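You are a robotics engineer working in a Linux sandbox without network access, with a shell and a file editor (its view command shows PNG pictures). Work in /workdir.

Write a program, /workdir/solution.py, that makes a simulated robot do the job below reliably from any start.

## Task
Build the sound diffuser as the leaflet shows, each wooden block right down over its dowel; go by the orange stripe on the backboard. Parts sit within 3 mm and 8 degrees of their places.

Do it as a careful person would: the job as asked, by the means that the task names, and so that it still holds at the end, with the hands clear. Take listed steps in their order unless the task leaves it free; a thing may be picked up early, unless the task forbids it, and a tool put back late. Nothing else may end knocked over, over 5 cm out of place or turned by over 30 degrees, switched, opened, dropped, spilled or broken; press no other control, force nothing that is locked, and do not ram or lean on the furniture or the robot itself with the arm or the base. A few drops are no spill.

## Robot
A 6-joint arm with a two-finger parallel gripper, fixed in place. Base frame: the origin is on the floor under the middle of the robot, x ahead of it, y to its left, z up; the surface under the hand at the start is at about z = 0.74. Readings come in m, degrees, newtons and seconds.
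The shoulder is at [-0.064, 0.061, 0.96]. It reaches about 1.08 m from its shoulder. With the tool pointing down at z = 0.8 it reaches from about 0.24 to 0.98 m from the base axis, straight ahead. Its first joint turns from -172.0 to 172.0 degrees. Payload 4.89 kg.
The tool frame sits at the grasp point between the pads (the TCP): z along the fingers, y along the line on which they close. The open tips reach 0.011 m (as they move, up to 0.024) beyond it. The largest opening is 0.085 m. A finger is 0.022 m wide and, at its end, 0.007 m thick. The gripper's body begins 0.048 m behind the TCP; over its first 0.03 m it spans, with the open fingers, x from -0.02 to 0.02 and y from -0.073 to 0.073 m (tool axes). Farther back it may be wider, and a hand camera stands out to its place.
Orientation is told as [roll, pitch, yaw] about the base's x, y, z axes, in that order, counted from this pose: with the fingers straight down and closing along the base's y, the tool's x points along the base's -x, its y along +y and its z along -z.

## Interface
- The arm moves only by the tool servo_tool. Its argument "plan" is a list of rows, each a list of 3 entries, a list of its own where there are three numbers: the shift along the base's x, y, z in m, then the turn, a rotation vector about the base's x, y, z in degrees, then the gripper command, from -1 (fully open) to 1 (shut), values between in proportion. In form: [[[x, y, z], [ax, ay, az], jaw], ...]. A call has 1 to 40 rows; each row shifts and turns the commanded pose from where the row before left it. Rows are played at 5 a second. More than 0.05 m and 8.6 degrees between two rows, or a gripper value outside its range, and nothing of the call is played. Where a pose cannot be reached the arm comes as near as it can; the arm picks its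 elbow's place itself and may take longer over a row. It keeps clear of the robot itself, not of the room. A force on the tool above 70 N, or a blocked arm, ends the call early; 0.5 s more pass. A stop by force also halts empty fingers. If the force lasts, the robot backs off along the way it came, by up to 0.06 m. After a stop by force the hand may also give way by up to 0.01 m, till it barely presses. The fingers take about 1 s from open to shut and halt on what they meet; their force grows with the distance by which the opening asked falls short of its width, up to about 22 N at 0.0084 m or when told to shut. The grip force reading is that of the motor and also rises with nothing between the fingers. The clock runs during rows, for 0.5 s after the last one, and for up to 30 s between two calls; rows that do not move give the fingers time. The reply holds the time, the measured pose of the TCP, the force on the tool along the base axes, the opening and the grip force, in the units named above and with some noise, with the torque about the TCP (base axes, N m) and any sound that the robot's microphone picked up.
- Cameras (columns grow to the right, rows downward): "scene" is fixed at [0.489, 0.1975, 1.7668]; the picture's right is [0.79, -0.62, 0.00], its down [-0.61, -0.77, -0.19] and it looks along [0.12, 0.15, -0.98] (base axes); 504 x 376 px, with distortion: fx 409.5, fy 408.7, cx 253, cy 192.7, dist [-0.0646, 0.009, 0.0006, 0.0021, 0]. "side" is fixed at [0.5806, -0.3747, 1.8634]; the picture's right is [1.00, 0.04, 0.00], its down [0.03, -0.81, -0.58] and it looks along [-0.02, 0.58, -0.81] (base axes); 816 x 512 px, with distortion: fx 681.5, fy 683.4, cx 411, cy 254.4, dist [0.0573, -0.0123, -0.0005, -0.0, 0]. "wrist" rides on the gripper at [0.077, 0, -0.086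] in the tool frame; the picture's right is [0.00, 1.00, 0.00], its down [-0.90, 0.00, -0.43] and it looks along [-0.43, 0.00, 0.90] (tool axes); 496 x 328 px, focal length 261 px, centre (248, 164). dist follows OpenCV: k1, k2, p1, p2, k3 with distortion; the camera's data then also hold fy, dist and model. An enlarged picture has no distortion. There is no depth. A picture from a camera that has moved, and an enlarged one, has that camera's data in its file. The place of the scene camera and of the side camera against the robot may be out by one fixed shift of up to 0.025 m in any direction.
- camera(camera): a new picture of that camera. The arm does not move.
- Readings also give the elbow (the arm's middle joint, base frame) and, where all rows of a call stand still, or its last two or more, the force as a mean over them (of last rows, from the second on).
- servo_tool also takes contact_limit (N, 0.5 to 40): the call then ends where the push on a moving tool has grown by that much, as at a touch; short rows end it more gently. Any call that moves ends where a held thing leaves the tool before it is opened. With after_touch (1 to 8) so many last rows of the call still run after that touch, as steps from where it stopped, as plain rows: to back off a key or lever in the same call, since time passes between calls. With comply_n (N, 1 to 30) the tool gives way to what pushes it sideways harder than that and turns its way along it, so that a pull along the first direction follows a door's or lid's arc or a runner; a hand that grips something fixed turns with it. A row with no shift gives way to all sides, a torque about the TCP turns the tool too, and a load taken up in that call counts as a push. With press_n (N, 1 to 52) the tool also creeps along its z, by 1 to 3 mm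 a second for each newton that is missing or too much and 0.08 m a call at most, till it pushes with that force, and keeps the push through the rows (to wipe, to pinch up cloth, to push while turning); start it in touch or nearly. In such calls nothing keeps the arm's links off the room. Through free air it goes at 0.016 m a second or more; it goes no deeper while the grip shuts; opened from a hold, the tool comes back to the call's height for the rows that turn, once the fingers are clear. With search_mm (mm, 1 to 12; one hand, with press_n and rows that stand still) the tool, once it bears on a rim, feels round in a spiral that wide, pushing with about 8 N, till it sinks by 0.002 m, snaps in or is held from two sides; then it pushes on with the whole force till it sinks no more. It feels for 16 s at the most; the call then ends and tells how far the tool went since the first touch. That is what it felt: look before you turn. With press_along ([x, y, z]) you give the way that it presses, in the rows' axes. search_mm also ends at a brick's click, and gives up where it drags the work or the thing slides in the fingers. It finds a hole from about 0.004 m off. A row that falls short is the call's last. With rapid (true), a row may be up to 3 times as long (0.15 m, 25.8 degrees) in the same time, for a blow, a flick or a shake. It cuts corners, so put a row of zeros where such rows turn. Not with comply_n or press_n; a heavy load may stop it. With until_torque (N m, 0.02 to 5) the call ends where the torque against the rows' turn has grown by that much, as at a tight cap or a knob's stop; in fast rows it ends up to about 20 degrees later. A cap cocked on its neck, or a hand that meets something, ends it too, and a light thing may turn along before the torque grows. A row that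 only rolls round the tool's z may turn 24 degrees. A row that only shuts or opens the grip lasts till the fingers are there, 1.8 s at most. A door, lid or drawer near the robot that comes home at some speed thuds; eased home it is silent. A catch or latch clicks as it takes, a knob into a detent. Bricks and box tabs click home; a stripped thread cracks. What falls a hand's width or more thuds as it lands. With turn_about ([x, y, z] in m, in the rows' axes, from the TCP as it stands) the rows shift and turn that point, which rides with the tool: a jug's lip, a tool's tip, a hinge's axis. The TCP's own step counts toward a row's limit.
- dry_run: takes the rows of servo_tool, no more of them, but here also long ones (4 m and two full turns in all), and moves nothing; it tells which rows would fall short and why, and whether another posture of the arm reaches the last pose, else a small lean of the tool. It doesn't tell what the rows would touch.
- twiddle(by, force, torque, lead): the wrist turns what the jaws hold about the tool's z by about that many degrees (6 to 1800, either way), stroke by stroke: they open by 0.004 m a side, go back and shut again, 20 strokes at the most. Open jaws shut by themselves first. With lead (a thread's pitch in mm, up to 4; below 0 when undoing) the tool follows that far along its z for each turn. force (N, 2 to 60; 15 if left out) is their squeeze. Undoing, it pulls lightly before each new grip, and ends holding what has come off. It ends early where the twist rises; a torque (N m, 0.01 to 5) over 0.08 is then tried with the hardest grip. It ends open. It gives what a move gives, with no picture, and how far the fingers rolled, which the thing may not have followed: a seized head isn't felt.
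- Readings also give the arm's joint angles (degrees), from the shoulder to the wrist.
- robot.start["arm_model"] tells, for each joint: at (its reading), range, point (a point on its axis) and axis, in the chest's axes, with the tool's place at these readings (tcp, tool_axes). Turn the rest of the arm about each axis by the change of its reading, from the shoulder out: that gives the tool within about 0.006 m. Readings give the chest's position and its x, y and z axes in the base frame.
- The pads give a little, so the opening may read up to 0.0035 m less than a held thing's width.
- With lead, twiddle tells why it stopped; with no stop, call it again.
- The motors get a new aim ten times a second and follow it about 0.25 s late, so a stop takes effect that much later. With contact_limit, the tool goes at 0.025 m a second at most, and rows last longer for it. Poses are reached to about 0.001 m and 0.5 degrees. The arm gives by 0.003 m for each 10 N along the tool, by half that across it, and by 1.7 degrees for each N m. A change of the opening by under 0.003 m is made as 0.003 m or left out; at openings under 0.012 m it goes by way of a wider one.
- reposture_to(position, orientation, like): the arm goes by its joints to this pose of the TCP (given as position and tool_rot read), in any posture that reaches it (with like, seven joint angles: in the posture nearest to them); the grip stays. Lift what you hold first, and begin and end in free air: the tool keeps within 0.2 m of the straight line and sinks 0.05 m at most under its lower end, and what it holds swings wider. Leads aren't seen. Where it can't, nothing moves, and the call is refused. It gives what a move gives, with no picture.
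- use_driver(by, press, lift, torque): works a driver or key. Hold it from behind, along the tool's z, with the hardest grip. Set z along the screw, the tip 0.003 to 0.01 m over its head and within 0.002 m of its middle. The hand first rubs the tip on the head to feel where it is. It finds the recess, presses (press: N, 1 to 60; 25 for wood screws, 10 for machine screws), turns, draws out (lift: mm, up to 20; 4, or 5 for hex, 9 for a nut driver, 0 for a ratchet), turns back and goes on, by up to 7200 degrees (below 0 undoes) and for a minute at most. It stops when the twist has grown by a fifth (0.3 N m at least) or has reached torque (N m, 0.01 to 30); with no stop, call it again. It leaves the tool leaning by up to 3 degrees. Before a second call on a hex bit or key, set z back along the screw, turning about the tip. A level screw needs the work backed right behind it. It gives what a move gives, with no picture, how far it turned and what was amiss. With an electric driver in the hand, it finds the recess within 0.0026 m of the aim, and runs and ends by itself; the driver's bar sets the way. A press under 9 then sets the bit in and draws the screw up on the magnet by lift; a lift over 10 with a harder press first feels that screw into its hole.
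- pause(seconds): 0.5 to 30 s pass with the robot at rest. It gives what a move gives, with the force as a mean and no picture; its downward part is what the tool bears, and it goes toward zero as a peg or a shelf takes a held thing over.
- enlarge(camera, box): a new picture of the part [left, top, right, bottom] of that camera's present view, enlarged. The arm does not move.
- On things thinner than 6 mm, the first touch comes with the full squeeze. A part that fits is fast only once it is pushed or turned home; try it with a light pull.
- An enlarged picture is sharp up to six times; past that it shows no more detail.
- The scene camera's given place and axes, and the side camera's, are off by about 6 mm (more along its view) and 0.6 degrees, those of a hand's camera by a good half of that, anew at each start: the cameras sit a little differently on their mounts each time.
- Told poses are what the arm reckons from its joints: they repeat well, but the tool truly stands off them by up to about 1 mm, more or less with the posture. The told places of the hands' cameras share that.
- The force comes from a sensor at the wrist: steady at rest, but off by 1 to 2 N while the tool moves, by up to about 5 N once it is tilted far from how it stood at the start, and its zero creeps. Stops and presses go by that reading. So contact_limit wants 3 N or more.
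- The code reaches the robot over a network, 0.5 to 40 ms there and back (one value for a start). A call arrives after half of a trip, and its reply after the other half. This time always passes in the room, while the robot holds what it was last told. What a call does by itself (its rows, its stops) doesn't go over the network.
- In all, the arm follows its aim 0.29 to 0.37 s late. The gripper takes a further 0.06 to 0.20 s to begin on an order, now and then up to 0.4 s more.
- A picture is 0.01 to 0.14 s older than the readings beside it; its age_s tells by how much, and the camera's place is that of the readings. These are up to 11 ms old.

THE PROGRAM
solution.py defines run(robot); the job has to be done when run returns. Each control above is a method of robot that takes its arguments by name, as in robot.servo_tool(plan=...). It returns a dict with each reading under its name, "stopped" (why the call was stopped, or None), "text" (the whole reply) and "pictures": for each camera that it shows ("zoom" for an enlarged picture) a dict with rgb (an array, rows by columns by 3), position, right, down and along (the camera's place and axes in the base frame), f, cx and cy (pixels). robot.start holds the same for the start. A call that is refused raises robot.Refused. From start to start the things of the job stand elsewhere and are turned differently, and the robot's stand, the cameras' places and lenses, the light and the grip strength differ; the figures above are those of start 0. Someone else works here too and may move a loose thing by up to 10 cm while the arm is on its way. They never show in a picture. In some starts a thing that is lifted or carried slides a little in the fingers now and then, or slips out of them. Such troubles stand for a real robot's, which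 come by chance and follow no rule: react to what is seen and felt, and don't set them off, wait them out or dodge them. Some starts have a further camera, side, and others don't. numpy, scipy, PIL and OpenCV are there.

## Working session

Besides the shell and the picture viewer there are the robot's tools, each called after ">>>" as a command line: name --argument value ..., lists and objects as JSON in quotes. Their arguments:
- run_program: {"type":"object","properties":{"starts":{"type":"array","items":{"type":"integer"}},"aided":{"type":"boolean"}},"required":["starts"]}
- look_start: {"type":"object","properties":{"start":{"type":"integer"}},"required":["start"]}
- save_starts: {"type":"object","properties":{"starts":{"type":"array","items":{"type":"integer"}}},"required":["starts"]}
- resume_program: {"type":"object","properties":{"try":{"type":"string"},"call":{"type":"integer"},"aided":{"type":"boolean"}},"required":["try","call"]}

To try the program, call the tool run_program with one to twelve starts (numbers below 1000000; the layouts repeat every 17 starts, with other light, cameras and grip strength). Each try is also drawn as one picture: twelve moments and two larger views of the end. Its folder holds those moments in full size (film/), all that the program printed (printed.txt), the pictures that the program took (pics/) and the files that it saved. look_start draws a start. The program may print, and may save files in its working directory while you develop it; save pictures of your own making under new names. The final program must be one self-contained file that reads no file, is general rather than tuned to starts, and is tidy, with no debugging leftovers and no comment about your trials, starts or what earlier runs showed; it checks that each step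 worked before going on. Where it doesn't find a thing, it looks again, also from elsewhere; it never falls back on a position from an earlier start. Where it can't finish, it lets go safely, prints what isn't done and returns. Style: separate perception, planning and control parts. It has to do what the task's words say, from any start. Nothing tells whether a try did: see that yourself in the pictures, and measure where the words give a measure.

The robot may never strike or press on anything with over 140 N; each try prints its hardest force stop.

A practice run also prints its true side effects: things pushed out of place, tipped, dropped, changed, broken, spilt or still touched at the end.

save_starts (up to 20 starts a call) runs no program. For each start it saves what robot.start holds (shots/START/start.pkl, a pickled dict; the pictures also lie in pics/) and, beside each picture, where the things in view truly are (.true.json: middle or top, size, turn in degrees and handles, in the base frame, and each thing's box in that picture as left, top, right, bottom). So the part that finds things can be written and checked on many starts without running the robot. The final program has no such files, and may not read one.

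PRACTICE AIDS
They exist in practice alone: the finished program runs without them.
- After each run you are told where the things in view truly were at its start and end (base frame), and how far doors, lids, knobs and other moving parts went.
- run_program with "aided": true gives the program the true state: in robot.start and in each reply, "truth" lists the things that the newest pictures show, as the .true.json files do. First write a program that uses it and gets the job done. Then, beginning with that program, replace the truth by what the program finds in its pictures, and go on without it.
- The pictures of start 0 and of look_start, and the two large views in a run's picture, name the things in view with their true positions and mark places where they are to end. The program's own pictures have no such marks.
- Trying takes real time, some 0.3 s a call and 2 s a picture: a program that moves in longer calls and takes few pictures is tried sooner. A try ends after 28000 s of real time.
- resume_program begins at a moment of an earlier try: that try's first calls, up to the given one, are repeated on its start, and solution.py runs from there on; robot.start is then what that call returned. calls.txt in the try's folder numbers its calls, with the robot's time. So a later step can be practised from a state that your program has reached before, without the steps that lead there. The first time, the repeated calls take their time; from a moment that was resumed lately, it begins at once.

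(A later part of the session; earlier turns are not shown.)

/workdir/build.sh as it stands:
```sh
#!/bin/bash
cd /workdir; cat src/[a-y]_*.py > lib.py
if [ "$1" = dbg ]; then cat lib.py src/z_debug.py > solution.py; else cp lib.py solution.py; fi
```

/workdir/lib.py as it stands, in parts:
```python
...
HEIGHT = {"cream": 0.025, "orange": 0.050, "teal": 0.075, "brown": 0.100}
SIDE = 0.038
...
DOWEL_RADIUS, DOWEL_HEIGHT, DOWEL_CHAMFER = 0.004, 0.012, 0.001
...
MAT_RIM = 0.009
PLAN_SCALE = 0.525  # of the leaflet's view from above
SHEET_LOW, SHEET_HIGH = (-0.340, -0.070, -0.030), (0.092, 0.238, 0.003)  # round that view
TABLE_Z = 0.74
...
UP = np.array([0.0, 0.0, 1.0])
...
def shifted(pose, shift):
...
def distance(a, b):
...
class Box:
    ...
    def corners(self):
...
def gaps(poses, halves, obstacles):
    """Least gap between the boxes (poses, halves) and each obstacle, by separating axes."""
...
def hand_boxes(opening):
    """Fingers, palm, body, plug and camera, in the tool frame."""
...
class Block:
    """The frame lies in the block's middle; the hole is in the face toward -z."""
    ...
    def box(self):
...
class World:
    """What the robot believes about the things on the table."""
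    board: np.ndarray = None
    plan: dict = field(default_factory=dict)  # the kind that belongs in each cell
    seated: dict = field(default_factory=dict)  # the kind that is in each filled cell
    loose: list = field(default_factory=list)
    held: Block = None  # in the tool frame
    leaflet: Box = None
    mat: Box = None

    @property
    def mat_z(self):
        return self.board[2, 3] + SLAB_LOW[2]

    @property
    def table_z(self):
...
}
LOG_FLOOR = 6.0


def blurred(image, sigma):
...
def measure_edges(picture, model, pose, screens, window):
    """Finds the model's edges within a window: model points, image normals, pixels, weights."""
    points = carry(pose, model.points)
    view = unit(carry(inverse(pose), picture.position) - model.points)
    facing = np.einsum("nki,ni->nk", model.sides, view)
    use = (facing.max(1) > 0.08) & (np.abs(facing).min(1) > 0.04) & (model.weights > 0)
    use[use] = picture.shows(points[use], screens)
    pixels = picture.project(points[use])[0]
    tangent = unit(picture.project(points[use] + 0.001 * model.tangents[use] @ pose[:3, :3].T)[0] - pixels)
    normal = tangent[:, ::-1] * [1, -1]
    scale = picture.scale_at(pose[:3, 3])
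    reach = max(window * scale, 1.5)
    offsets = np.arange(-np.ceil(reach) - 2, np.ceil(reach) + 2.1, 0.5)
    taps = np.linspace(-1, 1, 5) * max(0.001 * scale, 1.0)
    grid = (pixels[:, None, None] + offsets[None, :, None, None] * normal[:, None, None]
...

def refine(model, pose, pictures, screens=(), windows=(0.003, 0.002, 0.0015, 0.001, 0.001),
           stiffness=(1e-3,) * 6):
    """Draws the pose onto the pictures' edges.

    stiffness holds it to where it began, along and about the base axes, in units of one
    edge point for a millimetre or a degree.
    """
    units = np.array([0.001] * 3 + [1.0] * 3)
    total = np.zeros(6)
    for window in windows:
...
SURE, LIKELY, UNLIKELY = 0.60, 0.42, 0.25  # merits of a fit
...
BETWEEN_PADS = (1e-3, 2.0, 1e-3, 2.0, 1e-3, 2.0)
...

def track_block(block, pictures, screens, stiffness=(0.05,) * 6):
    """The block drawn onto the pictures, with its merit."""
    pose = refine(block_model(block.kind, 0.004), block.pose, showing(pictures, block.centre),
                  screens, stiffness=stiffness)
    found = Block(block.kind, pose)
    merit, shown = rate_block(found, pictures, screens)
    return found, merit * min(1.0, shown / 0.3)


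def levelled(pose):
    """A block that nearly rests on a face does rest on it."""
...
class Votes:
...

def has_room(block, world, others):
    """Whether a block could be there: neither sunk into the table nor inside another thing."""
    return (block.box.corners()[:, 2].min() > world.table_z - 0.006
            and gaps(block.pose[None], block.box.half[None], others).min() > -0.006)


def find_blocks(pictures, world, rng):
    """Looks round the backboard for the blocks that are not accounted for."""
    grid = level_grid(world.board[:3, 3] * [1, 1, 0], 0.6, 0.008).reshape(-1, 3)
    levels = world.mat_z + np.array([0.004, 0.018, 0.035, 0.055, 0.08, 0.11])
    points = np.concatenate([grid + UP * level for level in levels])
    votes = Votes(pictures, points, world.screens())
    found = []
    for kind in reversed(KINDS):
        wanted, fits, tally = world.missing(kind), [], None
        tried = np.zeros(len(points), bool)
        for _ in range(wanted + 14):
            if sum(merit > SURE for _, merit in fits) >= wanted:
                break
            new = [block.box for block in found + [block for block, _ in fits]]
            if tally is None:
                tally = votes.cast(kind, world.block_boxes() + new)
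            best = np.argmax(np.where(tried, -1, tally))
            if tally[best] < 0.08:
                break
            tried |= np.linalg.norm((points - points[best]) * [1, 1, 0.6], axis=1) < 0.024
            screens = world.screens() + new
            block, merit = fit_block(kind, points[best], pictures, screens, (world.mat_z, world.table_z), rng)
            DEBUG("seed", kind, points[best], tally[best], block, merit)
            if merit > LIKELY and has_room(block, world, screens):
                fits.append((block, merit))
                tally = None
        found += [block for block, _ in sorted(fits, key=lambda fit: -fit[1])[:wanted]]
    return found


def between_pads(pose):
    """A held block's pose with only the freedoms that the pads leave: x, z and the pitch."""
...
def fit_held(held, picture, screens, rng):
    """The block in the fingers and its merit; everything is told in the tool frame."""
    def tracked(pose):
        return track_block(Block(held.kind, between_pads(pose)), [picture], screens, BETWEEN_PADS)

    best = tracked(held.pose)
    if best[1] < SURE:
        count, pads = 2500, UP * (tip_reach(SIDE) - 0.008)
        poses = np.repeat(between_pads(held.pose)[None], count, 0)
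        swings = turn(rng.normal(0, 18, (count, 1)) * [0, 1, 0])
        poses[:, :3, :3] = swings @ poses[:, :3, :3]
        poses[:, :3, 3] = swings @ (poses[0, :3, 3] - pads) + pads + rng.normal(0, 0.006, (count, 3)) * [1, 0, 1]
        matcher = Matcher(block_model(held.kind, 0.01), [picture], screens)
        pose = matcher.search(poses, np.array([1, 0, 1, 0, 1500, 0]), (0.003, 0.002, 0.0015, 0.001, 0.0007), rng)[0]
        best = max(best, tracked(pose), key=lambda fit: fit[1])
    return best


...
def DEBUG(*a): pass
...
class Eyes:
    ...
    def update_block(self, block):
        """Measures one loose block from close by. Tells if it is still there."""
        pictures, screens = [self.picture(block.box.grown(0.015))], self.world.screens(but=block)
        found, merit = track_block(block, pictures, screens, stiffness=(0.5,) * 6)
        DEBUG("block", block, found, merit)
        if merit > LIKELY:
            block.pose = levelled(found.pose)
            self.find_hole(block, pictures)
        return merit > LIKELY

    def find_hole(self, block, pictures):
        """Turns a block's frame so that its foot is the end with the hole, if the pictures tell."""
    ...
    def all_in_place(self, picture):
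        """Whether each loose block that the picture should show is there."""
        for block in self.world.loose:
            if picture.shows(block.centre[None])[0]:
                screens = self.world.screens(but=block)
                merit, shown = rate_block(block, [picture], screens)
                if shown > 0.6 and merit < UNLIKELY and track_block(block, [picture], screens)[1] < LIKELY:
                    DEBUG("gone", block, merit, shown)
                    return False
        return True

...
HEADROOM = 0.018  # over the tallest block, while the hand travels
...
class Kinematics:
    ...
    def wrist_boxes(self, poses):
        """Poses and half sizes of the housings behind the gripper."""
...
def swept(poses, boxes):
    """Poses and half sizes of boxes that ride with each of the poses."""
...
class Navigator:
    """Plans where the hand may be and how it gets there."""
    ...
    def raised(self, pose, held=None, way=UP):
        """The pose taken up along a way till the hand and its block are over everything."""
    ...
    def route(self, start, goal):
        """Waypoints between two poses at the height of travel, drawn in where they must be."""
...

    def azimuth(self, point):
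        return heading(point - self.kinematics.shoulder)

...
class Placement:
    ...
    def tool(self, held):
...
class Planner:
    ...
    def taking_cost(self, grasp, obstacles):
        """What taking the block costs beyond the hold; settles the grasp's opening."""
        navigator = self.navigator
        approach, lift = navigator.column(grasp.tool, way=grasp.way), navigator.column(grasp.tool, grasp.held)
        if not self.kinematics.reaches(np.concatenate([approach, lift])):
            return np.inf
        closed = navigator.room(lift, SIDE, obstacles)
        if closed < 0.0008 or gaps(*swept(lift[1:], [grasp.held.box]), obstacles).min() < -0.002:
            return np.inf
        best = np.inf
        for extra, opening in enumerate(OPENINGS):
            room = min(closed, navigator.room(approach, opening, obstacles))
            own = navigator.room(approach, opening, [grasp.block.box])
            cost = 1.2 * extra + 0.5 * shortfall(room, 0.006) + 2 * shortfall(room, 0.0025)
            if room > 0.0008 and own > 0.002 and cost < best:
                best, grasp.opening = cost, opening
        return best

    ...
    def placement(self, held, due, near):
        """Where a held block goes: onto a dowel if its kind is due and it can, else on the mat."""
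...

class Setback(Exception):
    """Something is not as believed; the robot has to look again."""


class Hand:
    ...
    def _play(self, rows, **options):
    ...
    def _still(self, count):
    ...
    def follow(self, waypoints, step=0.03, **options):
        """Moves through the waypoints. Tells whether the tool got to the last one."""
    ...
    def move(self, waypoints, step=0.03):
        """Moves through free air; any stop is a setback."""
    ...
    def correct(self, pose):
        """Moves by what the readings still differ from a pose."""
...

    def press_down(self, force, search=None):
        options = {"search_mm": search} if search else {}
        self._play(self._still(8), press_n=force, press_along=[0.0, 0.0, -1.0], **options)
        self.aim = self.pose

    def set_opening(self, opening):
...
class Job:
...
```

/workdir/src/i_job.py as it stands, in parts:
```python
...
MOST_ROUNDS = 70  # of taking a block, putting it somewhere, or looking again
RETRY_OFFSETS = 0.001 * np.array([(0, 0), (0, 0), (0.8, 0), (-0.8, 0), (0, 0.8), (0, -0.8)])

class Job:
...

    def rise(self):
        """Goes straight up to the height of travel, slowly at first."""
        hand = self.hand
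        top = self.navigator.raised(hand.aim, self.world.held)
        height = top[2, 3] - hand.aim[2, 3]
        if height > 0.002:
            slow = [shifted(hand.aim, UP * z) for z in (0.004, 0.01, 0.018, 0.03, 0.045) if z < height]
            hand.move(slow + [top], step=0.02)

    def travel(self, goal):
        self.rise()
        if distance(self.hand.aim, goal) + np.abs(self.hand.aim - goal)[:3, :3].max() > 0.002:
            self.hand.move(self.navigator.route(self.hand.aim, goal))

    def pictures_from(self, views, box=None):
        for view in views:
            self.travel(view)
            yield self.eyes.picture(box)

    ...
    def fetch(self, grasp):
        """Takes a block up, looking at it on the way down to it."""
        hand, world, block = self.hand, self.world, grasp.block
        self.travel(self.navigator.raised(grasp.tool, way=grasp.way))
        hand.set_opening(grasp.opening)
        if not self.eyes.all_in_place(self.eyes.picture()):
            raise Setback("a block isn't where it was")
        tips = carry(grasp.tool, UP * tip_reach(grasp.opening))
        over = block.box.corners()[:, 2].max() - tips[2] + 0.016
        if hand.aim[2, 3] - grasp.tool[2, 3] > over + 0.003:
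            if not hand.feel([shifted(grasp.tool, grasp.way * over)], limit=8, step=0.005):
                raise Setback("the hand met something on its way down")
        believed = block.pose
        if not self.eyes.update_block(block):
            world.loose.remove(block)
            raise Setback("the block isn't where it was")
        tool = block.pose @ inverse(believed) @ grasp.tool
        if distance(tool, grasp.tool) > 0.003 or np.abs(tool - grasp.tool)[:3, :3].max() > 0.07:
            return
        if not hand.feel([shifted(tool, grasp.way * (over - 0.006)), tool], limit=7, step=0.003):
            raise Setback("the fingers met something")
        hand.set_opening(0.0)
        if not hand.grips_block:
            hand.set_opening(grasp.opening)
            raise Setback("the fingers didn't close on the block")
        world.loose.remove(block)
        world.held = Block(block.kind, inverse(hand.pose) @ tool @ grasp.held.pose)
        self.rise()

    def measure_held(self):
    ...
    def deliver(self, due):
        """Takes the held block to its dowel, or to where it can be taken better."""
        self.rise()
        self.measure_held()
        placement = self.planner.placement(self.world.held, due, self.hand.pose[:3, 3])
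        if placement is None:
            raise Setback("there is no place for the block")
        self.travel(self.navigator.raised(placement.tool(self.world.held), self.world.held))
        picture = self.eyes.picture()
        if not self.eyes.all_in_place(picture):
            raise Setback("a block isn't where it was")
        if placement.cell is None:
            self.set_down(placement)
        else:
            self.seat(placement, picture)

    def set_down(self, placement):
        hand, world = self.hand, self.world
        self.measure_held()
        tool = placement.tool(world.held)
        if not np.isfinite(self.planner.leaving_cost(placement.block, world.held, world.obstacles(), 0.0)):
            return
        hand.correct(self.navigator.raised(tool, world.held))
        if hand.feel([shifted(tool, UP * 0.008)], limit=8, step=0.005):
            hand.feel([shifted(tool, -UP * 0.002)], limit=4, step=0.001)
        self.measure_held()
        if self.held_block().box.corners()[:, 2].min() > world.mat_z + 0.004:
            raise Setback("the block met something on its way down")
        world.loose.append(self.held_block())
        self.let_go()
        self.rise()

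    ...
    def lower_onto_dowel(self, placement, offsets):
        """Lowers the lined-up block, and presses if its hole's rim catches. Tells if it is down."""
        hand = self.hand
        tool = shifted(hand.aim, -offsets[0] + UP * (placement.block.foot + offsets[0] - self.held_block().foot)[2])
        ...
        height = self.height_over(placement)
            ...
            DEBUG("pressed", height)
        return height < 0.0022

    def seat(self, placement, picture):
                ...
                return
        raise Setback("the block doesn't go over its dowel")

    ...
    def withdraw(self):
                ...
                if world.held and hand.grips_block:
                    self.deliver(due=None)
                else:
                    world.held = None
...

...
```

View /workdir/v/m.png

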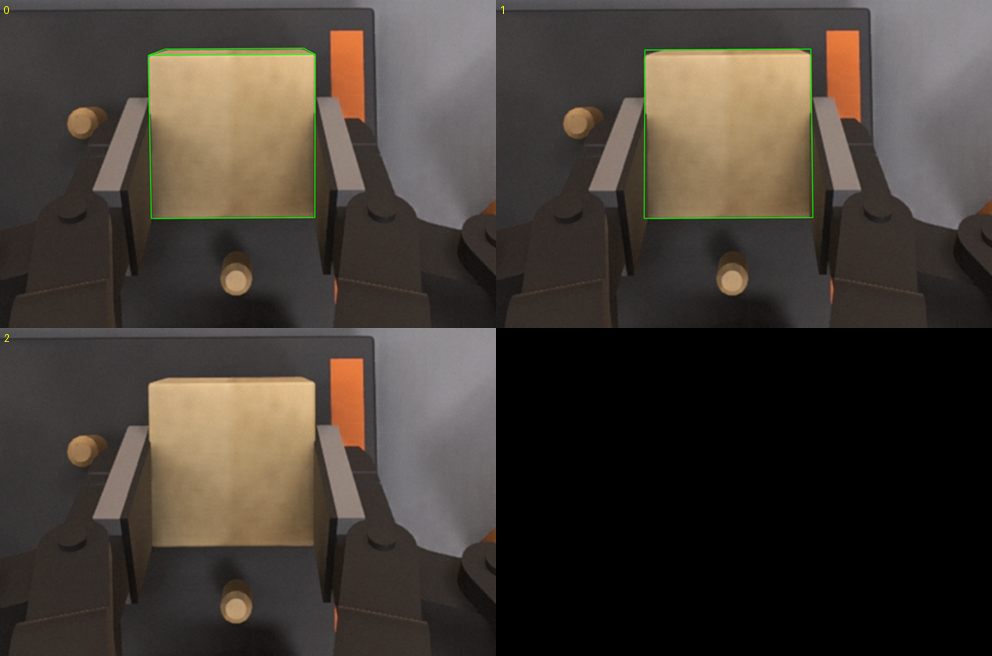

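```bash
cd /workdir && python3 - <<'E'
import re
def sub(f,a,b,n=1):
    s=open(f).read(); assert s.count(a)>=1,(f,a); open(f,'w').write(s.replace(a,b) if n==0 else s.replace(a,b,n))
A,B,C,E_,F,G,H,I=[f'src/{x}.py' for x in('a_geometry','b_vision','c_find','e_blocks','f_eyes','g_planning','h_control','i_job')]
sub(A,"PLAN_SCALE = 0.525","PLAN_SCALE = 0.533")
sub(A,"SHEET_LOW, SHEET_HIGH = (-0.340, -0.070, -0.030), (0.092, 0.238, 0.003)","SHEET_LOW, SHEET_HIGH = (-0.344, -0.074, -0.030), (0.092, 0.240, 0.003)")
# inner edges beside a sliver
sub(B,"""    use = (facing.max(1) > 0.08) & (np.abs(facing).min(1) > 0.04) & (model.weights > 0)
""","""    sliver = (facing.min(1) > -0.04) & (facing.min(1) < max(0.04, window / min(HEIGHT.values())))
    use = (facing.max(1) > 0.08) & ~sliver & (model.weights > 0)
""")
sub(B,"""def refine(model, pose, pictures, screens=(), windows=(0.003, 0.002, 0.0015, 0.001, 0.001),
           stiffness=(1e-3,) * 6):""","""def refine(model, pose, pictures, screens=(), windows=WIDE_WINDOWS, stiffness=(1e-3,) * 6):""")
sub(B,"LOG_FLOOR = 6.0\n","LOG_FLOOR = 6.0\nWIDE_WINDOWS, NARROW_WINDOWS = (0.003, 0.002, 0.0015, 0.001, 0.001), (0.001, 0.001, 0.0007)\n")
sub(E_,"def track_block(block, pictures, screens, stiffness=(0.05,) * 6):","def track_block(block, pictures, screens, stiffness=(0.05,) * 6, windows=WIDE_WINDOWS):")
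sub(E_,"                  screens, stiffness=stiffness)","                  screens, windows, stiffness)")
sub(E_,"""    def tracked(pose):
        return track_block(Block(held.kind, between_pads(pose)), [picture], screens, BETWEEN_PADS)

    best = tracked(held.pose)
    if best[1] < SURE:
""","""    def tracked(pose, windows=WIDE_WINDOWS):
        return track_block(Block(held.kind, between_pads(pose)), [picture], screens, BETWEEN_PADS, windows)

    def better(fit, other):
        return other if other[1] > fit[1] + 0.02 else fit

    best = better(tracked(held.pose, NARROW_WINDOWS), tracked(held.pose))
    if best[1] < 0.75:
""")
sub(E_,"        best = max(best, tracked(pose), key=lambda fit: fit[1])\n    return best","        best = better(best, tracked(pose))\n    return best")
sub(E_,'''def has_room(block, world, others):
    """Whether a block could be there: neither sunk into the table nor inside another thing."""
    return (block.box.corners()[:, 2].min() > world.table_z - 0.006
            and gaps(block.pose[None], block.box.half[None], others).min() > -0.006)
''','''def could_rest(block, world, others):
    """Whether a block could be there: borne by something, and not inside anything."""
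    solid = [box for box in world.obstacles() + others if box is not world.leaflet and box is not world.mat]
    lowest = block.box.corners()[:, 2].min()
    gap = gaps(block.pose[None], block.box.half[None], solid).min()
    return gap > -0.006 and (gap < 0.004 or lowest < world.mat_z + 0.004)
''')
sub(E_,"            if merit > LIKELY and has_room(block, world, screens):\n",
"""            phantom = merit < SURE and any(distance(block.pose, pose) < 0.015 for pose in world.vacated)
            if merit > LIKELY and not phantom and could_rest(block, world, new):
""")
sub(A,"    held: Block = None  # in the tool frame\n","    vacated: list = field(default_factory=list)  # poses at which a close look showed no block\n    held: Block = None  # in the tool frame\n")
sub(F,"""        if merit > LIKELY:
            block.pose = levelled(found.pose)
            self.find_hole(block, pictures)
        return merit > LIKELY
""","""        if merit < LIKELY:
            self.forget(block)
            return False
        block.pose = levelled(found.pose)
        self.find_hole(block, pictures)
        return True

    def forget(self, block):
        self.world.loose.remove(block)
        self.world.vacated.append(block.pose)
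""")
sub(F,"""                    DEBUG("gone", block, merit, shown)
""","""                    DEBUG("gone", block, merit, shown)
                    self.forget(block)
""")
sub(I,"""            world.loose.remove(block)
            raise Setback("the block isn't where it was")""","""            raise Setback("the block isn't where it was")""")
# lifting a block that leans on something
sub(G,"""        if closed < 0.0008 or gaps(*swept(lift[1:], [grasp.held.box]), obstacles).min() < -0.002:
            return np.inf
""","""        resting = np.minimum(gaps(*swept(lift[:1], [grasp.held.box]), obstacles), 0.0)
        if closed < 0.0008 or (gaps(*swept(lift[1:], [grasp.held.box]), obstacles) < resting - 0.002).any():
            return np.inf
""")
sub(G,'''    def azimuth(self, point):''','''    def lowered(self, waypoints):
        """Waypoints at the height of travel, let down as far as leaves the headroom all round."""
        boxes, obstacles = hand_boxes(SIDE) + [self.world.held.box], self.world.obstacles()

        def roomy(pose):
            return min(gaps(*swept(pose[None], boxes), obstacles).min(),
                       gaps(*self.kinematics.wrist_boxes(pose[None]), obstacles).min()) > HEADROOM

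        sinks = [max(itertools.takewhile(lambda sink: roomy(shifted(pose, -UP * sink)), np.arange(0.0, 0.13, 0.006)),
                     default=0.0) for pose in waypoints]
        return [shifted(pose, -UP * min(sinks[max(k - 2, 0):k + 3])) for k, pose in enumerate(waypoints)]

    def azimuth(self, point):''')
sub(H,'''    def press_down(self, force, search=None):
        options = {"search_mm": search} if search else {}
        self._play(self._still(8), press_n=force, press_along=[0.0, 0.0, -1.0], **options)
        self.aim = self.pose
''','''    def press_down(self, force):
        """Presses for a moment, then takes the load off again."""
        self._play(self._still(8), press_n=force, press_along=[0.0, 0.0, -1.0])
        self.aim = shifted(self.pose, -UP * ARM_GIVE * max(self.force[2], 0.0))
        self.follow([shifted(self.pose, -UP * 0.0005)])
''')
sub(H,"class Setback(Exception):","ARM_GIVE = 0.0003  # for each newton\n\n\nclass Setback(Exception):")
sub(I,'''    def rise(self):
        """Goes straight up to the height of travel, slowly at first."""
        hand = self.hand
        top = self.navigator.raised(hand.aim, self.world.held)
        height''','''    def rise(self, low=False):
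        """Goes straight up, slowly at first: to the height of travel, or only till a held block is free."""
        hand = self.hand
        top = self.navigator.raised(hand.aim, self.world.held)
        top = self.navigator.lowered([top])[0] if low else top
        height''')
sub(I,'''    def pictures_from(self''','''    def carry_over(self, tool):
        """Takes the held block to above a pose of the tool, no higher than it has to go."""
        navigator, held = self.navigator, self.world.held
        start = navigator.raised(self.hand.aim, held)
        self.hand.move(navigator.lowered([start] + navigator.route(start, navigator.raised(tool, held))))

    def pictures_from(self''')
sub(I,"""tool @ grasp.held.pose)
        self.rise()
""","""tool @ grasp.held.pose)
""")
sub(I,'''        self.rise()
        self.measure_held()
        placement''','''        self.rise(low=True)
        self.measure_held()
        placement''')
sub(I,"        self.travel(self.navigator.raised(placement.tool(self.world.held), self.world.held))\n","        self.carry_over(placement.tool(self.world.held))\n")
sub(I,"        hand.correct(self.navigator.raised(tool, world.held))\n","        hand.correct(shifted(tool, UP * max(hand.pose[2, 3] - tool[2, 3], 0.012)))\n")
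sub(I,'''        """Lowers the lined-up block, and presses if its hole's rim catches. Tells if it is down."""''','''        """Lowers the lined-up block, and presses if its hole's rim catches. Tells if it is on."""''')
sub(I,"        return height < 0.0022\n","        return height < DOWEL_HEIGHT / 2\n")
sub(I,'''        raise Setback("the block doesn't go over its dowel")''','''        self.deliver(due=None)
        raise Setback("the block didn't go over its dowel")''')
sub(I,"(0, 0.8), (0, -0.8)])","(0, 0.8), (0, -0.8)])")
E
sed -n '/def seat(self/,/---- the whole/p' src/i_job.py; ./build.sh dbg; python3 t12.py | head -8; python3 t10.py | head -3
```

```text
    def seat(self, placement, picture):
        hand, world = self.hand, self.world
        board = world.board
        if not self.eyes.update_board([picture], spread=0.02):
            raise Setback("the backboard isn't where it was")
        placement.block = placement.block.moved(world.board @ inverse(board))
        self.measure_held()
        for retry in RETRY_OFFSETS:
            offsets = [offset + np.r_[retry, 0.0] for offset in self.planner.descent(placement)]
            over = shifted(placement.tool(world.held), offsets[0])
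            if over[2, 3] < hand.aim[2, 3] - 0.01:
                if not hand.feel([shifted(over, UP * (hand.aim[2, 3] - over[2, 3] - 0.005)), over], 8, 0.005):
                    raise Setback("the block met something on its way down")
            else:
                hand.move([shifted(hand.aim, UP * (over[2, 3] - hand.aim[2, 3]))], step=0.006)
            if not self.line_up(placement, offsets[0]):
                return
            if self.lower_onto_dowel(placement, offsets):
                self.let_go()
                world.seated[placement.cell] = placement.block.kind
                self.rise()
                self.eyes.check_seated([placement.cell], [self.eyes.picture(placement.block.box.grown(0.02))])
                return
        self.deliver(due=None)
        raise Setback("the block didn't go over its dowel")

    # ---- the whole ----
[np.float64(538.5), np.float64(260.6), np.float64(537.5), np.float64(538.5)]
-14 0.003 [ 1.81  0.   20.58] [  0.02 -21.88  -0.06] [0.98, 0.92, 0.76, 0.76]
-14 0.001 [ 1.45 -0.03 20.83] [  0.03 -22.72  -0.04] [0.98, 0.92, 0.75, 0.75]
-18 0.003 [ 1.81  0.   20.57] [  0.02 -21.91  -0.06] [0.98, 0.92, 0.76, 0.76]
-18 0.001 [ 1.83  0.   20.55] [  0.02 -21.91  -0.06] [0.98, 0.92, 0.76, 0.76]
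-22.3 0.003 [ 1.8   0.   20.59] [  0.02 -21.93  -0.06] [0.98, 0.92, 0.77, 0.77]
-22.3 0.001 [ 1.81  0.   20.57] [  0.02 -21.94  -0.06] [0.98, 0.92, 0.76, 0.76]
-26 0.003 [ 1.79  0.   20.59] [  0.02 -21.96  -0.06] [0.98, 0.92, 0.77, 0.77]
[0.78 0.46 0.76] 0.6634117709779657 22.312590812998177 0.7402104237878424 0.7389758879490127
gap leaflet [-0.01 -0.    0.04]
[[  64.37 -163.13   44.59]
```

```bash
cd /workdir
rm -rf runs/010*
```

```text
(no output)
```

>>> run_program --starts '[1,5,6,8,9,11]' --aided true

```text
start 1: the program ran to its end; ended at 1297 s after 723 calls; force stops 0; side effects: none; picture: runs/012_start1/film.png
truly, at the start (base frame, m): diffuser backboard middle [0.667, 0.354, 0.766], turned 136.0 degrees; diffuser block middle [0.393, 0.361, 0.76], turned 170.0 degrees; diffuser block middle [0.699, 0.097, 0.763], turned -102.0 degrees; diffuser block middle [0.774, 0.025, 0.763], turned 53.0 degrees; diffuser block middle [0.349, 0.499, 0.776], turned -42.0 degrees; diffuser block middle [0.404, 0.444, 0.763], turned -38.0 degrees; diffuser block middle [0.634, 0.141, 0.776], turned 165.0 degrees; diffuser block middle [0.524, 0.471, 0.776], turned 101.0 degrees; diffuser block middle [0.819, 0.193, 0.776], turned 142.0 degrees; diffuser block middle [0.846, 0.13, 0.788], turned -54.0 degrees; diffuser block middle [0.413, 0.563, 0.788], turned -51.0 degrees; diffuser block middle [0.453, 0.492, 0.788], turned -65.0 degrees; diffuser block middle [0.732, 0.227, 0.788], turned 21.0 degrees; diffuser block middle [0.854, 0.249, 0.801], turned -43.0 degrees; diffuser block middle [0.935, 0.192, 0.801], turned 95.0 degrees; diffuser block middle [0.446, 0.627, 0.801], turned 174.0 degrees
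truly, at the end (base frame, m): diffuser backboard middle [0.668, 0.354, 0.766], turned 136.0 degrees; diffuser block middle [0.663, 0.436, 0.781], turned 46.0 degrees; diffuser block middle [0.609, 0.322, 0.781], turned -133.0 degrees; diffuser block middle [0.721, 0.381, 0.781], turned 46.0 degrees; diffuser block middle [0.665, 0.379, 0.794], turned -44.0 degrees; diffuser block middle [0.695, 0.295, 0.781], turned 46.0 degrees; diffuser block middle [0.665, 0.323, 0.794], turned 46.0 degrees; diffuser block middle [0.749, 0.353, 0.794], turned -44.0 degrees; diffuser block middle [0.581, 0.35, 0.794], turned 46.0 degrees; diffuser block middle [0.667, 0.266, 0.806], turned -133.0 degrees; diffuser block middle [0.692, 0.408, 0.806], turned -44.0 degrees; diffuser block middle [0.607, 0.379, 0.806], turned -44.0 degrees; diffuser block middle [0.693, 0.352, 0.806], turned 46.0 degrees; diffuser block middle [0.637, 0.351, 0.819], turned -134.0 degrees; diffuser block middle [0.637, 0.294, 0.819], turned 46.0 degrees; diffuser block middle [0.635, 0.407, 0.819], turned 46.0 degrees
Looking again, since there is no place for the block.
Looking again, since the block met something on its way down.
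Looking again, since the move ended early: stopped in row 10: the held thing left the tool; the commanded pose is now the measured one.
Looking again, since there is no place for the block.
Looking again, since there is no place for the block.
Looking again, since there is no place for the block.
Looking again, since there is no place for the block.
Looking again, since the move ended early: stopped in row 16: the held thing left the tool; the commanded pose is now the measured one.
Looking again, since the block doesn't show in the fingers.
Done: all blocks are down on their dowels as the leaflet shows.

start 5: the program ran to its end; ended at 767 s after 480 calls; force stops 0; side effects: none; picture: runs/012_start5/film.png
truly, at the start (base frame, m): diffuser backboard middle [0.597, 0.456, 0.766], turned -135.0 degrees; diffuser block middle [0.404, 0.482, 0.763], turned -155.0 degrees; diffuser block middle [0.701, 0.211, 0.763], turned -132.0 degrees; diffuser block middle [0.681, 0.14, 0.759], turned 145.0 degrees; diffuser block middle [0.314, 0.605, 0.776], turned -42.0 degrees; diffuser block middle [0.31, 0.514, 0.76], turned 164.0 degrees; diffuser block middle [0.648, 0.251, 0.776], turned 167.0 degrees; diffuser block middle [0.468, 0.545, 0.776], turned -93.0 degrees; diffuser block middle [0.724, 0.268, 0.776], turned -51.0 degrees; diffuser block middle [0.823, 0.224, 0.788], turned -8.0 degrees; diffuser block middle [0.377, 0.669, 0.788], turned -51.0 degrees; diffuser block middle [0.433, 0.614, 0.788], turned -47.0 degrees; diffuser block middle [0.727, 0.35, 0.788], turned 121.0 degrees; diffuser block middle [0.819, 0.355, 0.801], turned -43.0 degrees; diffuser block middle [0.874, 0.3, 0.801], turned -46.0 degrees; diffuser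 block middle [0.454, 0.74, 0.801], turned 91.0 degrees
truly, at the end (base frame, m): diffuser backboard middle [0.597, 0.456, 0.766], turned -135.0 degrees; diffuser block middle [0.657, 0.482, 0.781], turned -135.0 degrees; diffuser block middle [0.516, 0.454, 0.781], turned -45.0 degrees; diffuser block middle [0.629, 0.398, 0.781], turned -45.0 degrees; diffuser block middle [0.6, 0.538, 0.794], turned -45.0 degrees; diffuser block middle [0.572, 0.51, 0.781], turned 45.0 degrees; diffuser block middle [0.572, 0.454, 0.794], turned 45.0 degrees; diffuser block middle [0.6, 0.369, 0.794], turned -45.0 degrees; diffuser block middle [0.629, 0.454, 0.794], turned -45.0 degrees; diffuser block middle [0.685, 0.454, 0.806], turned -44.0 degrees; diffuser block middle [0.572, 0.397, 0.806], turned 135.0 degrees; diffuser block middle [0.601, 0.482, 0.806], turned -135.0 degrees; diffuser block middle [0.543, 0.482, 0.806], turned 135.0 degrees; diffuser block middle [0.657, 0.426, 0.819], turned 135.0 degrees; diffuser block middle [0.544, 0.425, 0.819], turned -135.0 degrees; diffuser block middle [0.628, 0.511, 0.819], turned 45.0 degrees
Done: all blocks are down on their dowels as the leaflet shows.

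start 6: the program ran to its end; ended at 2837 s after 1418 calls; force stops 0; side effects: df block3 is still touched; picture: runs/012_start6/film.png
truly, at the start (base frame, m): diffuser backboard middle [0.658, 0.446, 0.766], turned -45.0 degrees; diffuser block middle [0.483, 0.511, 0.763], turned -62.0 degrees; diffuser block middle [0.715, 0.184, 0.76], turned 53.0 degrees; diffuser block middle [0.817, 0.173, 0.763], turned -43.0 degrees; diffuser block middle [0.384, 0.605, 0.776], turned -42.0 degrees; diffuser block middle [0.38, 0.51, 0.759], turned -31.0 degrees; diffuser block middle [0.702, 0.263, 0.776], turned 2.0 degrees; diffuser block middle [0.561, 0.573, 0.776], turned -103.0 degrees; diffuser block middle [0.797, 0.236, 0.776], turned 66.0 degrees; diffuser block middle [0.865, 0.267, 0.788], turned -146.0 degrees; diffuser block middle [0.458, 0.7, 0.788], turned -53.0 degrees; diffuser block middle [0.457, 0.586, 0.788], turned 9.0 degrees; diffuser block middle [0.771, 0.347, 0.788], turned -47.0 degrees; diffuser block middle [0.877, 0.347, 0.801], turned -41.0 degrees; diffuser block middle [0.943, 0.282, 0.801], turned 15.0 degrees; diffuser block middle [0.512, 0.733, 0.801], turned -43.0 degrees
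truly, at the end (base frame, m): diffuser backboard middle [0.658, 0.446, 0.766], turned -45.0 degrees; diffuser block middle [0.633, 0.506, 0.781], turned -135.0 degrees; diffuser block middle [0.823, 0.172, 0.997], turned 45.0 degrees; diffuser block middle [0.717, 0.478, 0.781], turned -135.0 degrees; diffuser block middle [0.384, 0.605, 0.776], turned -42.0 degrees; diffuser block middle [0.661, 0.365, 0.781], turned -135.0 degrees; diffuser block middle [0.702, 0.263, 0.776], turned 2.0 degrees; diffuser block middle [0.561, 0.573, 0.776], turned -103.0 degrees; diffuser block middle [0.797, 0.236, 0.776], turned 66.0 degrees; diffuser block middle [0.865, 0.267, 0.788], turned -146.0 degrees; diffuser block middle [0.458, 0.7, 0.788], turned -53.0 degrees; diffuser block middle [0.457, 0.586, 0.788], turned 9.0 degrees; diffuser block middle [0.771, 0.347, 0.788], turned -47.0 degrees; diffuser block middle [0.877, 0.347, 0.801], turned -41.0 degrees; diffuser block middle [0.943, 0.282, 0.801], turned 15.0 degrees; diffuser block middle [0.512, 0.733, 0.801], turned -43.0 degrees
e block.
Looking again, since there is no place for the block.
Looking again, since there is no place for the block.
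Looking again, since there is no place for the block.
Looking again, since there is no place for the block.
Looking again, since there is no place for the block.
Looking again, since there is no place for the block.
Looking again, since there is no place for the block.
Looking again, since there is no place for the block.
Looking again, since there is no place for the block.
Looking again, since there is no place for the block.
Looking again, since there is no place for the block.
Looking again, since there is no place for the block.
Looking again, since there is no place for the block.
Looking again, since there is no place for the block.
Looking again, since there is no place for the block.
Looking again, since there is no place for the block.
Looking again, since there is no place for the block.
Looking again, since there is no place for the block.
Looking again, since there is no place for the block.
Looking again, since the block met something on its way down.
Looking again, since there is no place for the block.
Looking again, since there is no place for the block.
Looking again, since there is no place for the block.
Looking again, since the block met something on its way down.
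Looking again, since the block met something on its way down.
Looking again, since there is no place for the block.
Looking again, since there is no place for the block.
Looking again, since there is no place for the block.
Looking again, since there is no place for the block.
Looking again, since there is no place for the block.
Looking again, since there is no place for the block.
Looking again, since there is no place for the block.
Looking again, since there is no place for the block.
Looking again, since the block met something on its way down.
Looking again, since there is no place for the block.
Looking again, since there is no place for the block.
Looking again, since there is no place for the block.
Looking again, since there is no place for the block.
Looking again, since there is no place for the block.
Looking again, since there is no place for the block.
Looking again, since there is no place for the block.
Looking again, since there is no place for the block.
Looking again, since there is no place for the block.
Looking again, since there is no place for the block.
Not done: these blocks aren't on their dowels: 1 cream, 4 orange, 4 teal, 4 brown.

start 8: the program ran to its end; ended at 777 s after 491 calls; force stops 0; side effects: none; picture: runs/012_start8/film.png
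truly, at the start (base frame, m): diffuser backboard middle [0.587, 0.517, 0.766], turned -45.0 degrees; diffuser block middle [0.447, 0.566, 0.763], turned -27.0 degrees; diffuser block middle [0.65, 0.279, 0.763], turned 52.0 degrees; diffuser block middle [0.772, 0.242, 0.763], turned -11.0 degrees; diffuser block middle [0.294, 0.641, 0.776], turned 23.0 degrees; diffuser block middle [0.341, 0.587, 0.763], turned -138.0 degrees; diffuser block middle [0.597, 0.326, 0.776], turned 36.0 degrees; diffuser block middle [0.499, 0.624, 0.776], turned 40.0 degrees; diffuser block middle [0.755, 0.362, 0.776], turned -49.0 degrees; diffuser block middle [0.826, 0.291, 0.788], turned 154.0 degrees; diffuser block middle [0.406, 0.748, 0.788], turned 154.0 degrees; diffuser block middle [0.409, 0.647, 0.788], turned -18.0 degrees; diffuser block middle [0.701, 0.408, 0.788], turned 40.0 degrees; diffuser block middle [0.819, 0.426, 0.801], turned -43.0 degrees; diffuser block middle [0.874, 0.371, 0.801], turned -46.0 degrees; diffuser block middle [0.461, 0.798, 0.801], turned 99.0 degrees
truly, at the end (base frame, m): diffuser backboard middle [0.587, 0.517, 0.766], turned -45.0 degrees; diffuser block middle [0.591, 0.435, 0.781], turned -135.0 degrees; diffuser block middle [0.646, 0.548, 0.781], turned -45.0 degrees; diffuser block middle [0.561, 0.577, 0.781], turned -45.0 degrees; diffuser block middle [0.59, 0.549, 0.794], turned 45.0 degrees; diffuser block middle [0.534, 0.491, 0.781], turned -45.0 degrees; diffuser block middle [0.675, 0.52, 0.794], turned 45.0 degrees; diffuser block middle [0.59, 0.492, 0.794], turned 45.0 degrees; diffuser block middle [0.506, 0.52, 0.794], turned -135.0 degrees; diffuser block middle [0.59, 0.605, 0.806], turned 45.0 degrees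; diffuser block middle [0.562, 0.52, 0.806], turned 135.0 degrees; diffuser block middle [0.647, 0.492, 0.806], turned -45.0 degrees; diffuser block middle [0.562, 0.463, 0.806], turned 45.0 degrees; diffuser block middle [0.618, 0.52, 0.819], turned 135.0 degrees; diffuser block middle [0.534, 0.548, 0.819], turned 135.0 degrees; diffuser block middle [0.619, 0.463, 0.819], turned 135.0 degrees
Done: all blocks are down on their dowels as the leaflet shows.

start 9: the program ran to its end; ended at 826 s after 499 calls; force stops 0; side effects: none; picture: runs/012_start9/film.png
truly, at the start (base frame, m): diffuser backboard middle [0.658, 0.446, 0.766], turned -45.0 degrees; diffuser block middle [0.457, 0.484, 0.763], turned -29.0 degrees; diffuser block middle [0.719, 0.203, 0.763], turned -79.0 degrees; diffuser block middle [0.784, 0.153, 0.763], turned -105.0 degrees; diffuser block middle [0.385, 0.605, 0.776], turned -42.0 degrees; diffuser block middle [0.416, 0.526, 0.763], turned 132.0 degrees; diffuser block middle [0.741, 0.27, 0.776], turned 133.0 degrees; diffuser block middle [0.598, 0.601, 0.776], turned -2.0 degrees; diffuser block middle [0.861, 0.3, 0.776], turned 121.0 degrees; diffuser block middle [0.881, 0.236, 0.788], turned -54.0 degrees; diffuser block middle [0.479, 0.674, 0.788], turned 110.0 degrees; diffuser block middle [0.503, 0.614, 0.788], turned -47.0 degrees; diffuser block middle [0.806, 0.356, 0.788], turned -70.0 degrees; diffuser block middle [0.89, 0.355, 0.801], turned -43.0 degrees; diffuser block middle [0.945, 0.3, 0.801], turned -46.0 degrees; diffuser block middle [0.512, 0.733, 0.801], turned -43.0 degrees
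truly, at the end (base frame, m): diffuser backboard middle [0.659, 0.446, 0.766], turned -45.0 degrees; diffuser block middle [0.718, 0.478, 0.781], turned -135.0 degrees; diffuser block middle [0.662, 0.365, 0.781], turned -45.0 degrees; diffuser block middle [0.634, 0.506, 0.781], turned 135.0 degrees; diffuser block middle [0.662, 0.478, 0.794], turned -135.0 degrees; diffuser block middle [0.605, 0.421, 0.781], turned 45.0 degrees; diffuser block middle [0.747, 0.449, 0.794], turned 135.0 degrees; diffuser block middle [0.662, 0.422, 0.794], turned 135.0 degrees; diffuser block middle [0.577, 0.45, 0.794], turned 45.0 degrees; diffuser block middle [0.662, 0.535, 0.806], turned -135.0 degrees; diffuser block middle [0.633, 0.45, 0.806], turned 135.0 degrees; diffuser block middle [0.718, 0.421, 0.806], turned 135.0 degrees; diffuser block middle [0.633, 0.393, 0.806], turned -135.0 degrees; diffuser block middle [0.69, 0.393, 0.819], turned 45.0 degrees; diffuser block middle [0.606, 0.477, 0.819], turned 135.0 degrees; diffuser block middle [0.69, 0.506, 0.819], turned -135.0 degrees
Done: all blocks are down on their dowels as the leaflet shows.

start 11: the program ran to its end; ended at 778 s after 492 calls; force stops 0; side effects: none; picture: runs/012_start11/film.png
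truly, at the start (base frame, m): diffuser backboard middle [0.517, 0.446, 0.766], turned -45.0 degrees; diffuser block middle [0.339, 0.418, 0.76], turned -46.0 degrees; diffuser block middle [0.637, 0.247, 0.763], turned -178.0 degrees; diffuser block middle [0.64, 0.157, 0.763], turned -76.0 degrees; diffuser block middle [0.227, 0.621, 0.776], turned -133.0 degrees; diffuser block middle [0.283, 0.502, 0.763], turned -130.0 degrees; diffuser block middle [0.566, 0.283, 0.776], turned -51.0 degrees; diffuser block middle [0.417, 0.559, 0.776], turned -47.0 degrees; diffuser block middle [0.684, 0.292, 0.776], turned -49.0 degrees; diffuser block middle [0.711, 0.225, 0.788], turned 168.0 degrees; diffuser block middle [0.272, 0.66, 0.788], turned 120.0 degrees; diffuser block middle [0.344, 0.578, 0.788], turned 92.0 degrees; diffuser block middle [0.612, 0.344, 0.788], turned -16.0 degrees; diffuser block middle [0.748, 0.355, 0.801], turned -43.0 degrees; diffuser block middle [0.799, 0.313, 0.801], turned 140.0 degrees; diffuser block middle [0.36, 0.713, 0.801], turned 168.0 degrees
truly, at the end (base frame, m): diffuser backboard middle [0.517, 0.447, 0.766], turned -45.0 degrees; diffuser block middle [0.52, 0.365, 0.781], turned -135.0 degrees; diffuser block middle [0.463, 0.421, 0.781], turned -45.0 degrees; diffuser block middle [0.491, 0.506, 0.781], turned -135.0 degrees; diffuser block middle [0.52, 0.421, 0.794], turned 45.0 degrees; diffuser block middle [0.576, 0.478, 0.781], turned -135.0 degrees; diffuser block middle [0.519, 0.477, 0.794], turned 135.0 degrees; diffuser block middle [0.605, 0.449, 0.794], turned -135.0 degrees; diffuser block middle [0.436, 0.449, 0.794], turned -135.0 degrees; diffuser block middle [0.492, 0.449, 0.806], turned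 45.0 degrees; diffuser block middle [0.491, 0.393, 0.806], turned 135.0 degrees; diffuser block middle [0.577, 0.422, 0.806], turned 45.0 degrees; diffuser block middle [0.52, 0.534, 0.806], turned -45.0 degrees; diffuser block middle [0.548, 0.393, 0.819], turned -135.0 degrees; diffuser block middle [0.547, 0.449, 0.819], turned 45.0 degrees; diffuser block middle [0.548, 0.506, 0.819], turned 45.0 degrees
Done: all blocks are down on their dowels as the leaflet shows.
```

```bash
cd /workdir && rm -rf runs/012*/pics; python3 summ.py 012 6 | cut -c1-220; echo; awk '/PLAN cream/{n++} n>=4' runs/012_start6/dbg.txt | head -40 | cut -c1-200
```

```text
== runs/012_start1 [723] END cpu87
 mount [-1.4   4.26 -3.41] [0.01 0.15 0.03] | calib min 0.77
 lowered 1.0 1.0 1.0 0.5 0.6 1.0 0.9 10.1 P1.0 0.9 0.3 0.3 0.1 0.7 0.6 1.1 0.9

[140] PLAN cream [715.06 183.83 761.53] tilt24 pitch0 open0.056 cost1.8 cpu17
[145] block m0.75 change [-0.45 -0.51 -0.46] [ 1.   -0.51 -0.18]
[149] held m0.77 [-2.04 -0.11  7.11] [-0.02 42.89 -0.02] change [ -0.47   0.19 -11.83]
[152] held m0.89 [-1.41  0.    7.96] [-0.05 49.91  0.02] change [0.63 0.12 0.85]
[154] STOPPED stopped in row 5: contact [0.8094, 0.1391, 0.7886] [0.1, 1.4, -0.7] [-0.03, 0.02, 0.09] 0.0384
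[155] held m0.89 [-1.13 -0.04  6.86] [-0.03 48.33  0.  ] change [ 0.28 -0.04 -1.09]
[155] SETBACK the block met something on its way down
[155] dump 2 setback
[176] board m0.66 moved [ 0.15 -0.2 ] -0.05
[176] seated (2, 3) m0.68 shown6.78 [0.8  0.68 0.27 1.24]
[176] seated (0, 2) m0.66 shown6.99 [0.51 0.67 0.17 0.48]
[176] seated (3, 0) m0.62 shown5.83 [0.22 0.57 0.05 0.51]
[176] survey: missing [0, 0, 0, 0] mat [326. 702.  11.] 45 cpu21
[176] dump 3 survey
[177] held m0.83 [0.3  0.01 5.45] [-0.   47.87  0.  ] change [ 1.42  0.05 -1.41]
[177] SETBACK there is no place for the block
[177] dump 4 setback
[197] board m0.68 moved [-0.04  0.03] 0.06
[197] seated (2, 3) m0.67 shown6.76 [0.8  0.81 0.55 0.8 ]
[197] seated (0, 2) m0.66 shown6.69 [0.65 0.98 0.25 0.74]
[197] seated (3, 0) m0.64 shown6.22 [0.21 0.88 0.26 0.7 ]
[197] survey: missing [0, 0, 0, 0] mat [326. 698.  11.] 45 cpu26
[197] dump 5 survey
[198] held m0.83 [0.53 0.01 5.3 ] [-0.01 48.15  0.01] change [ 0.24  0.   -0.15]
[198] SETBACK there is no place for the block
[198] dump 6 setback
[218] board m0.67 moved [-0.01  0.05] -0.07
[218] seated (2, 3) m0.68 shown6.80 [0.9  1.01 0.25 0.72]
[218] seated (0, 2) m0.65 shown6.71 [0.49 0.86 0.17 0.41]
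[218] seated (3, 0) m0.63 shown6.05 [0.28 0.9  0.02 0.26]
[218] survey: missing [0, 0, 0, 0] mat [326. 698.  11.] 45 cpu30
[218] dump 7 survey
[219] held m0.84 [ 0.2  -0.01  5.52] [-0.03 47.44  0.01] change [-0.34 -0.02  0.21]
[219] SETBACK there is no place for the block
[219] dump 8 setback
[239] board m0.68 moved [0.12 0.03] 0.06
[239] seated (2, 3) m0.69 shown6.76 [0.89 0.82 0.16 0.75]
[239] seated (0, 2) m0.66 shown7.04 [0.58 0.94 0.21 0.41]
[239] seated (3, 0) m0.68 shown6.11 [0.2  0.9  0.3  0.43]
[239] survey: missing [0, 0, 0, 0] mat [326. 698.  11.] 45 cpu35Traceback (most recent call last):
  File "/workdir/summ.py", line 9, in <module>
    m=sorted(map(float,g(r'board m(\S+)'))); print(' board merits',m[:6],'held',sorted(map(float,g(r'held m(\S+)')))[:4],'block',sorted(map(float,g(r'block m(\S+)')))[:4])
                                                                                                                                 ~~~~~~^^^^^^^^^^^^^^^^^^^^^^^^^^^^^^^
ValueError: could not convert string to float: 'et'
```

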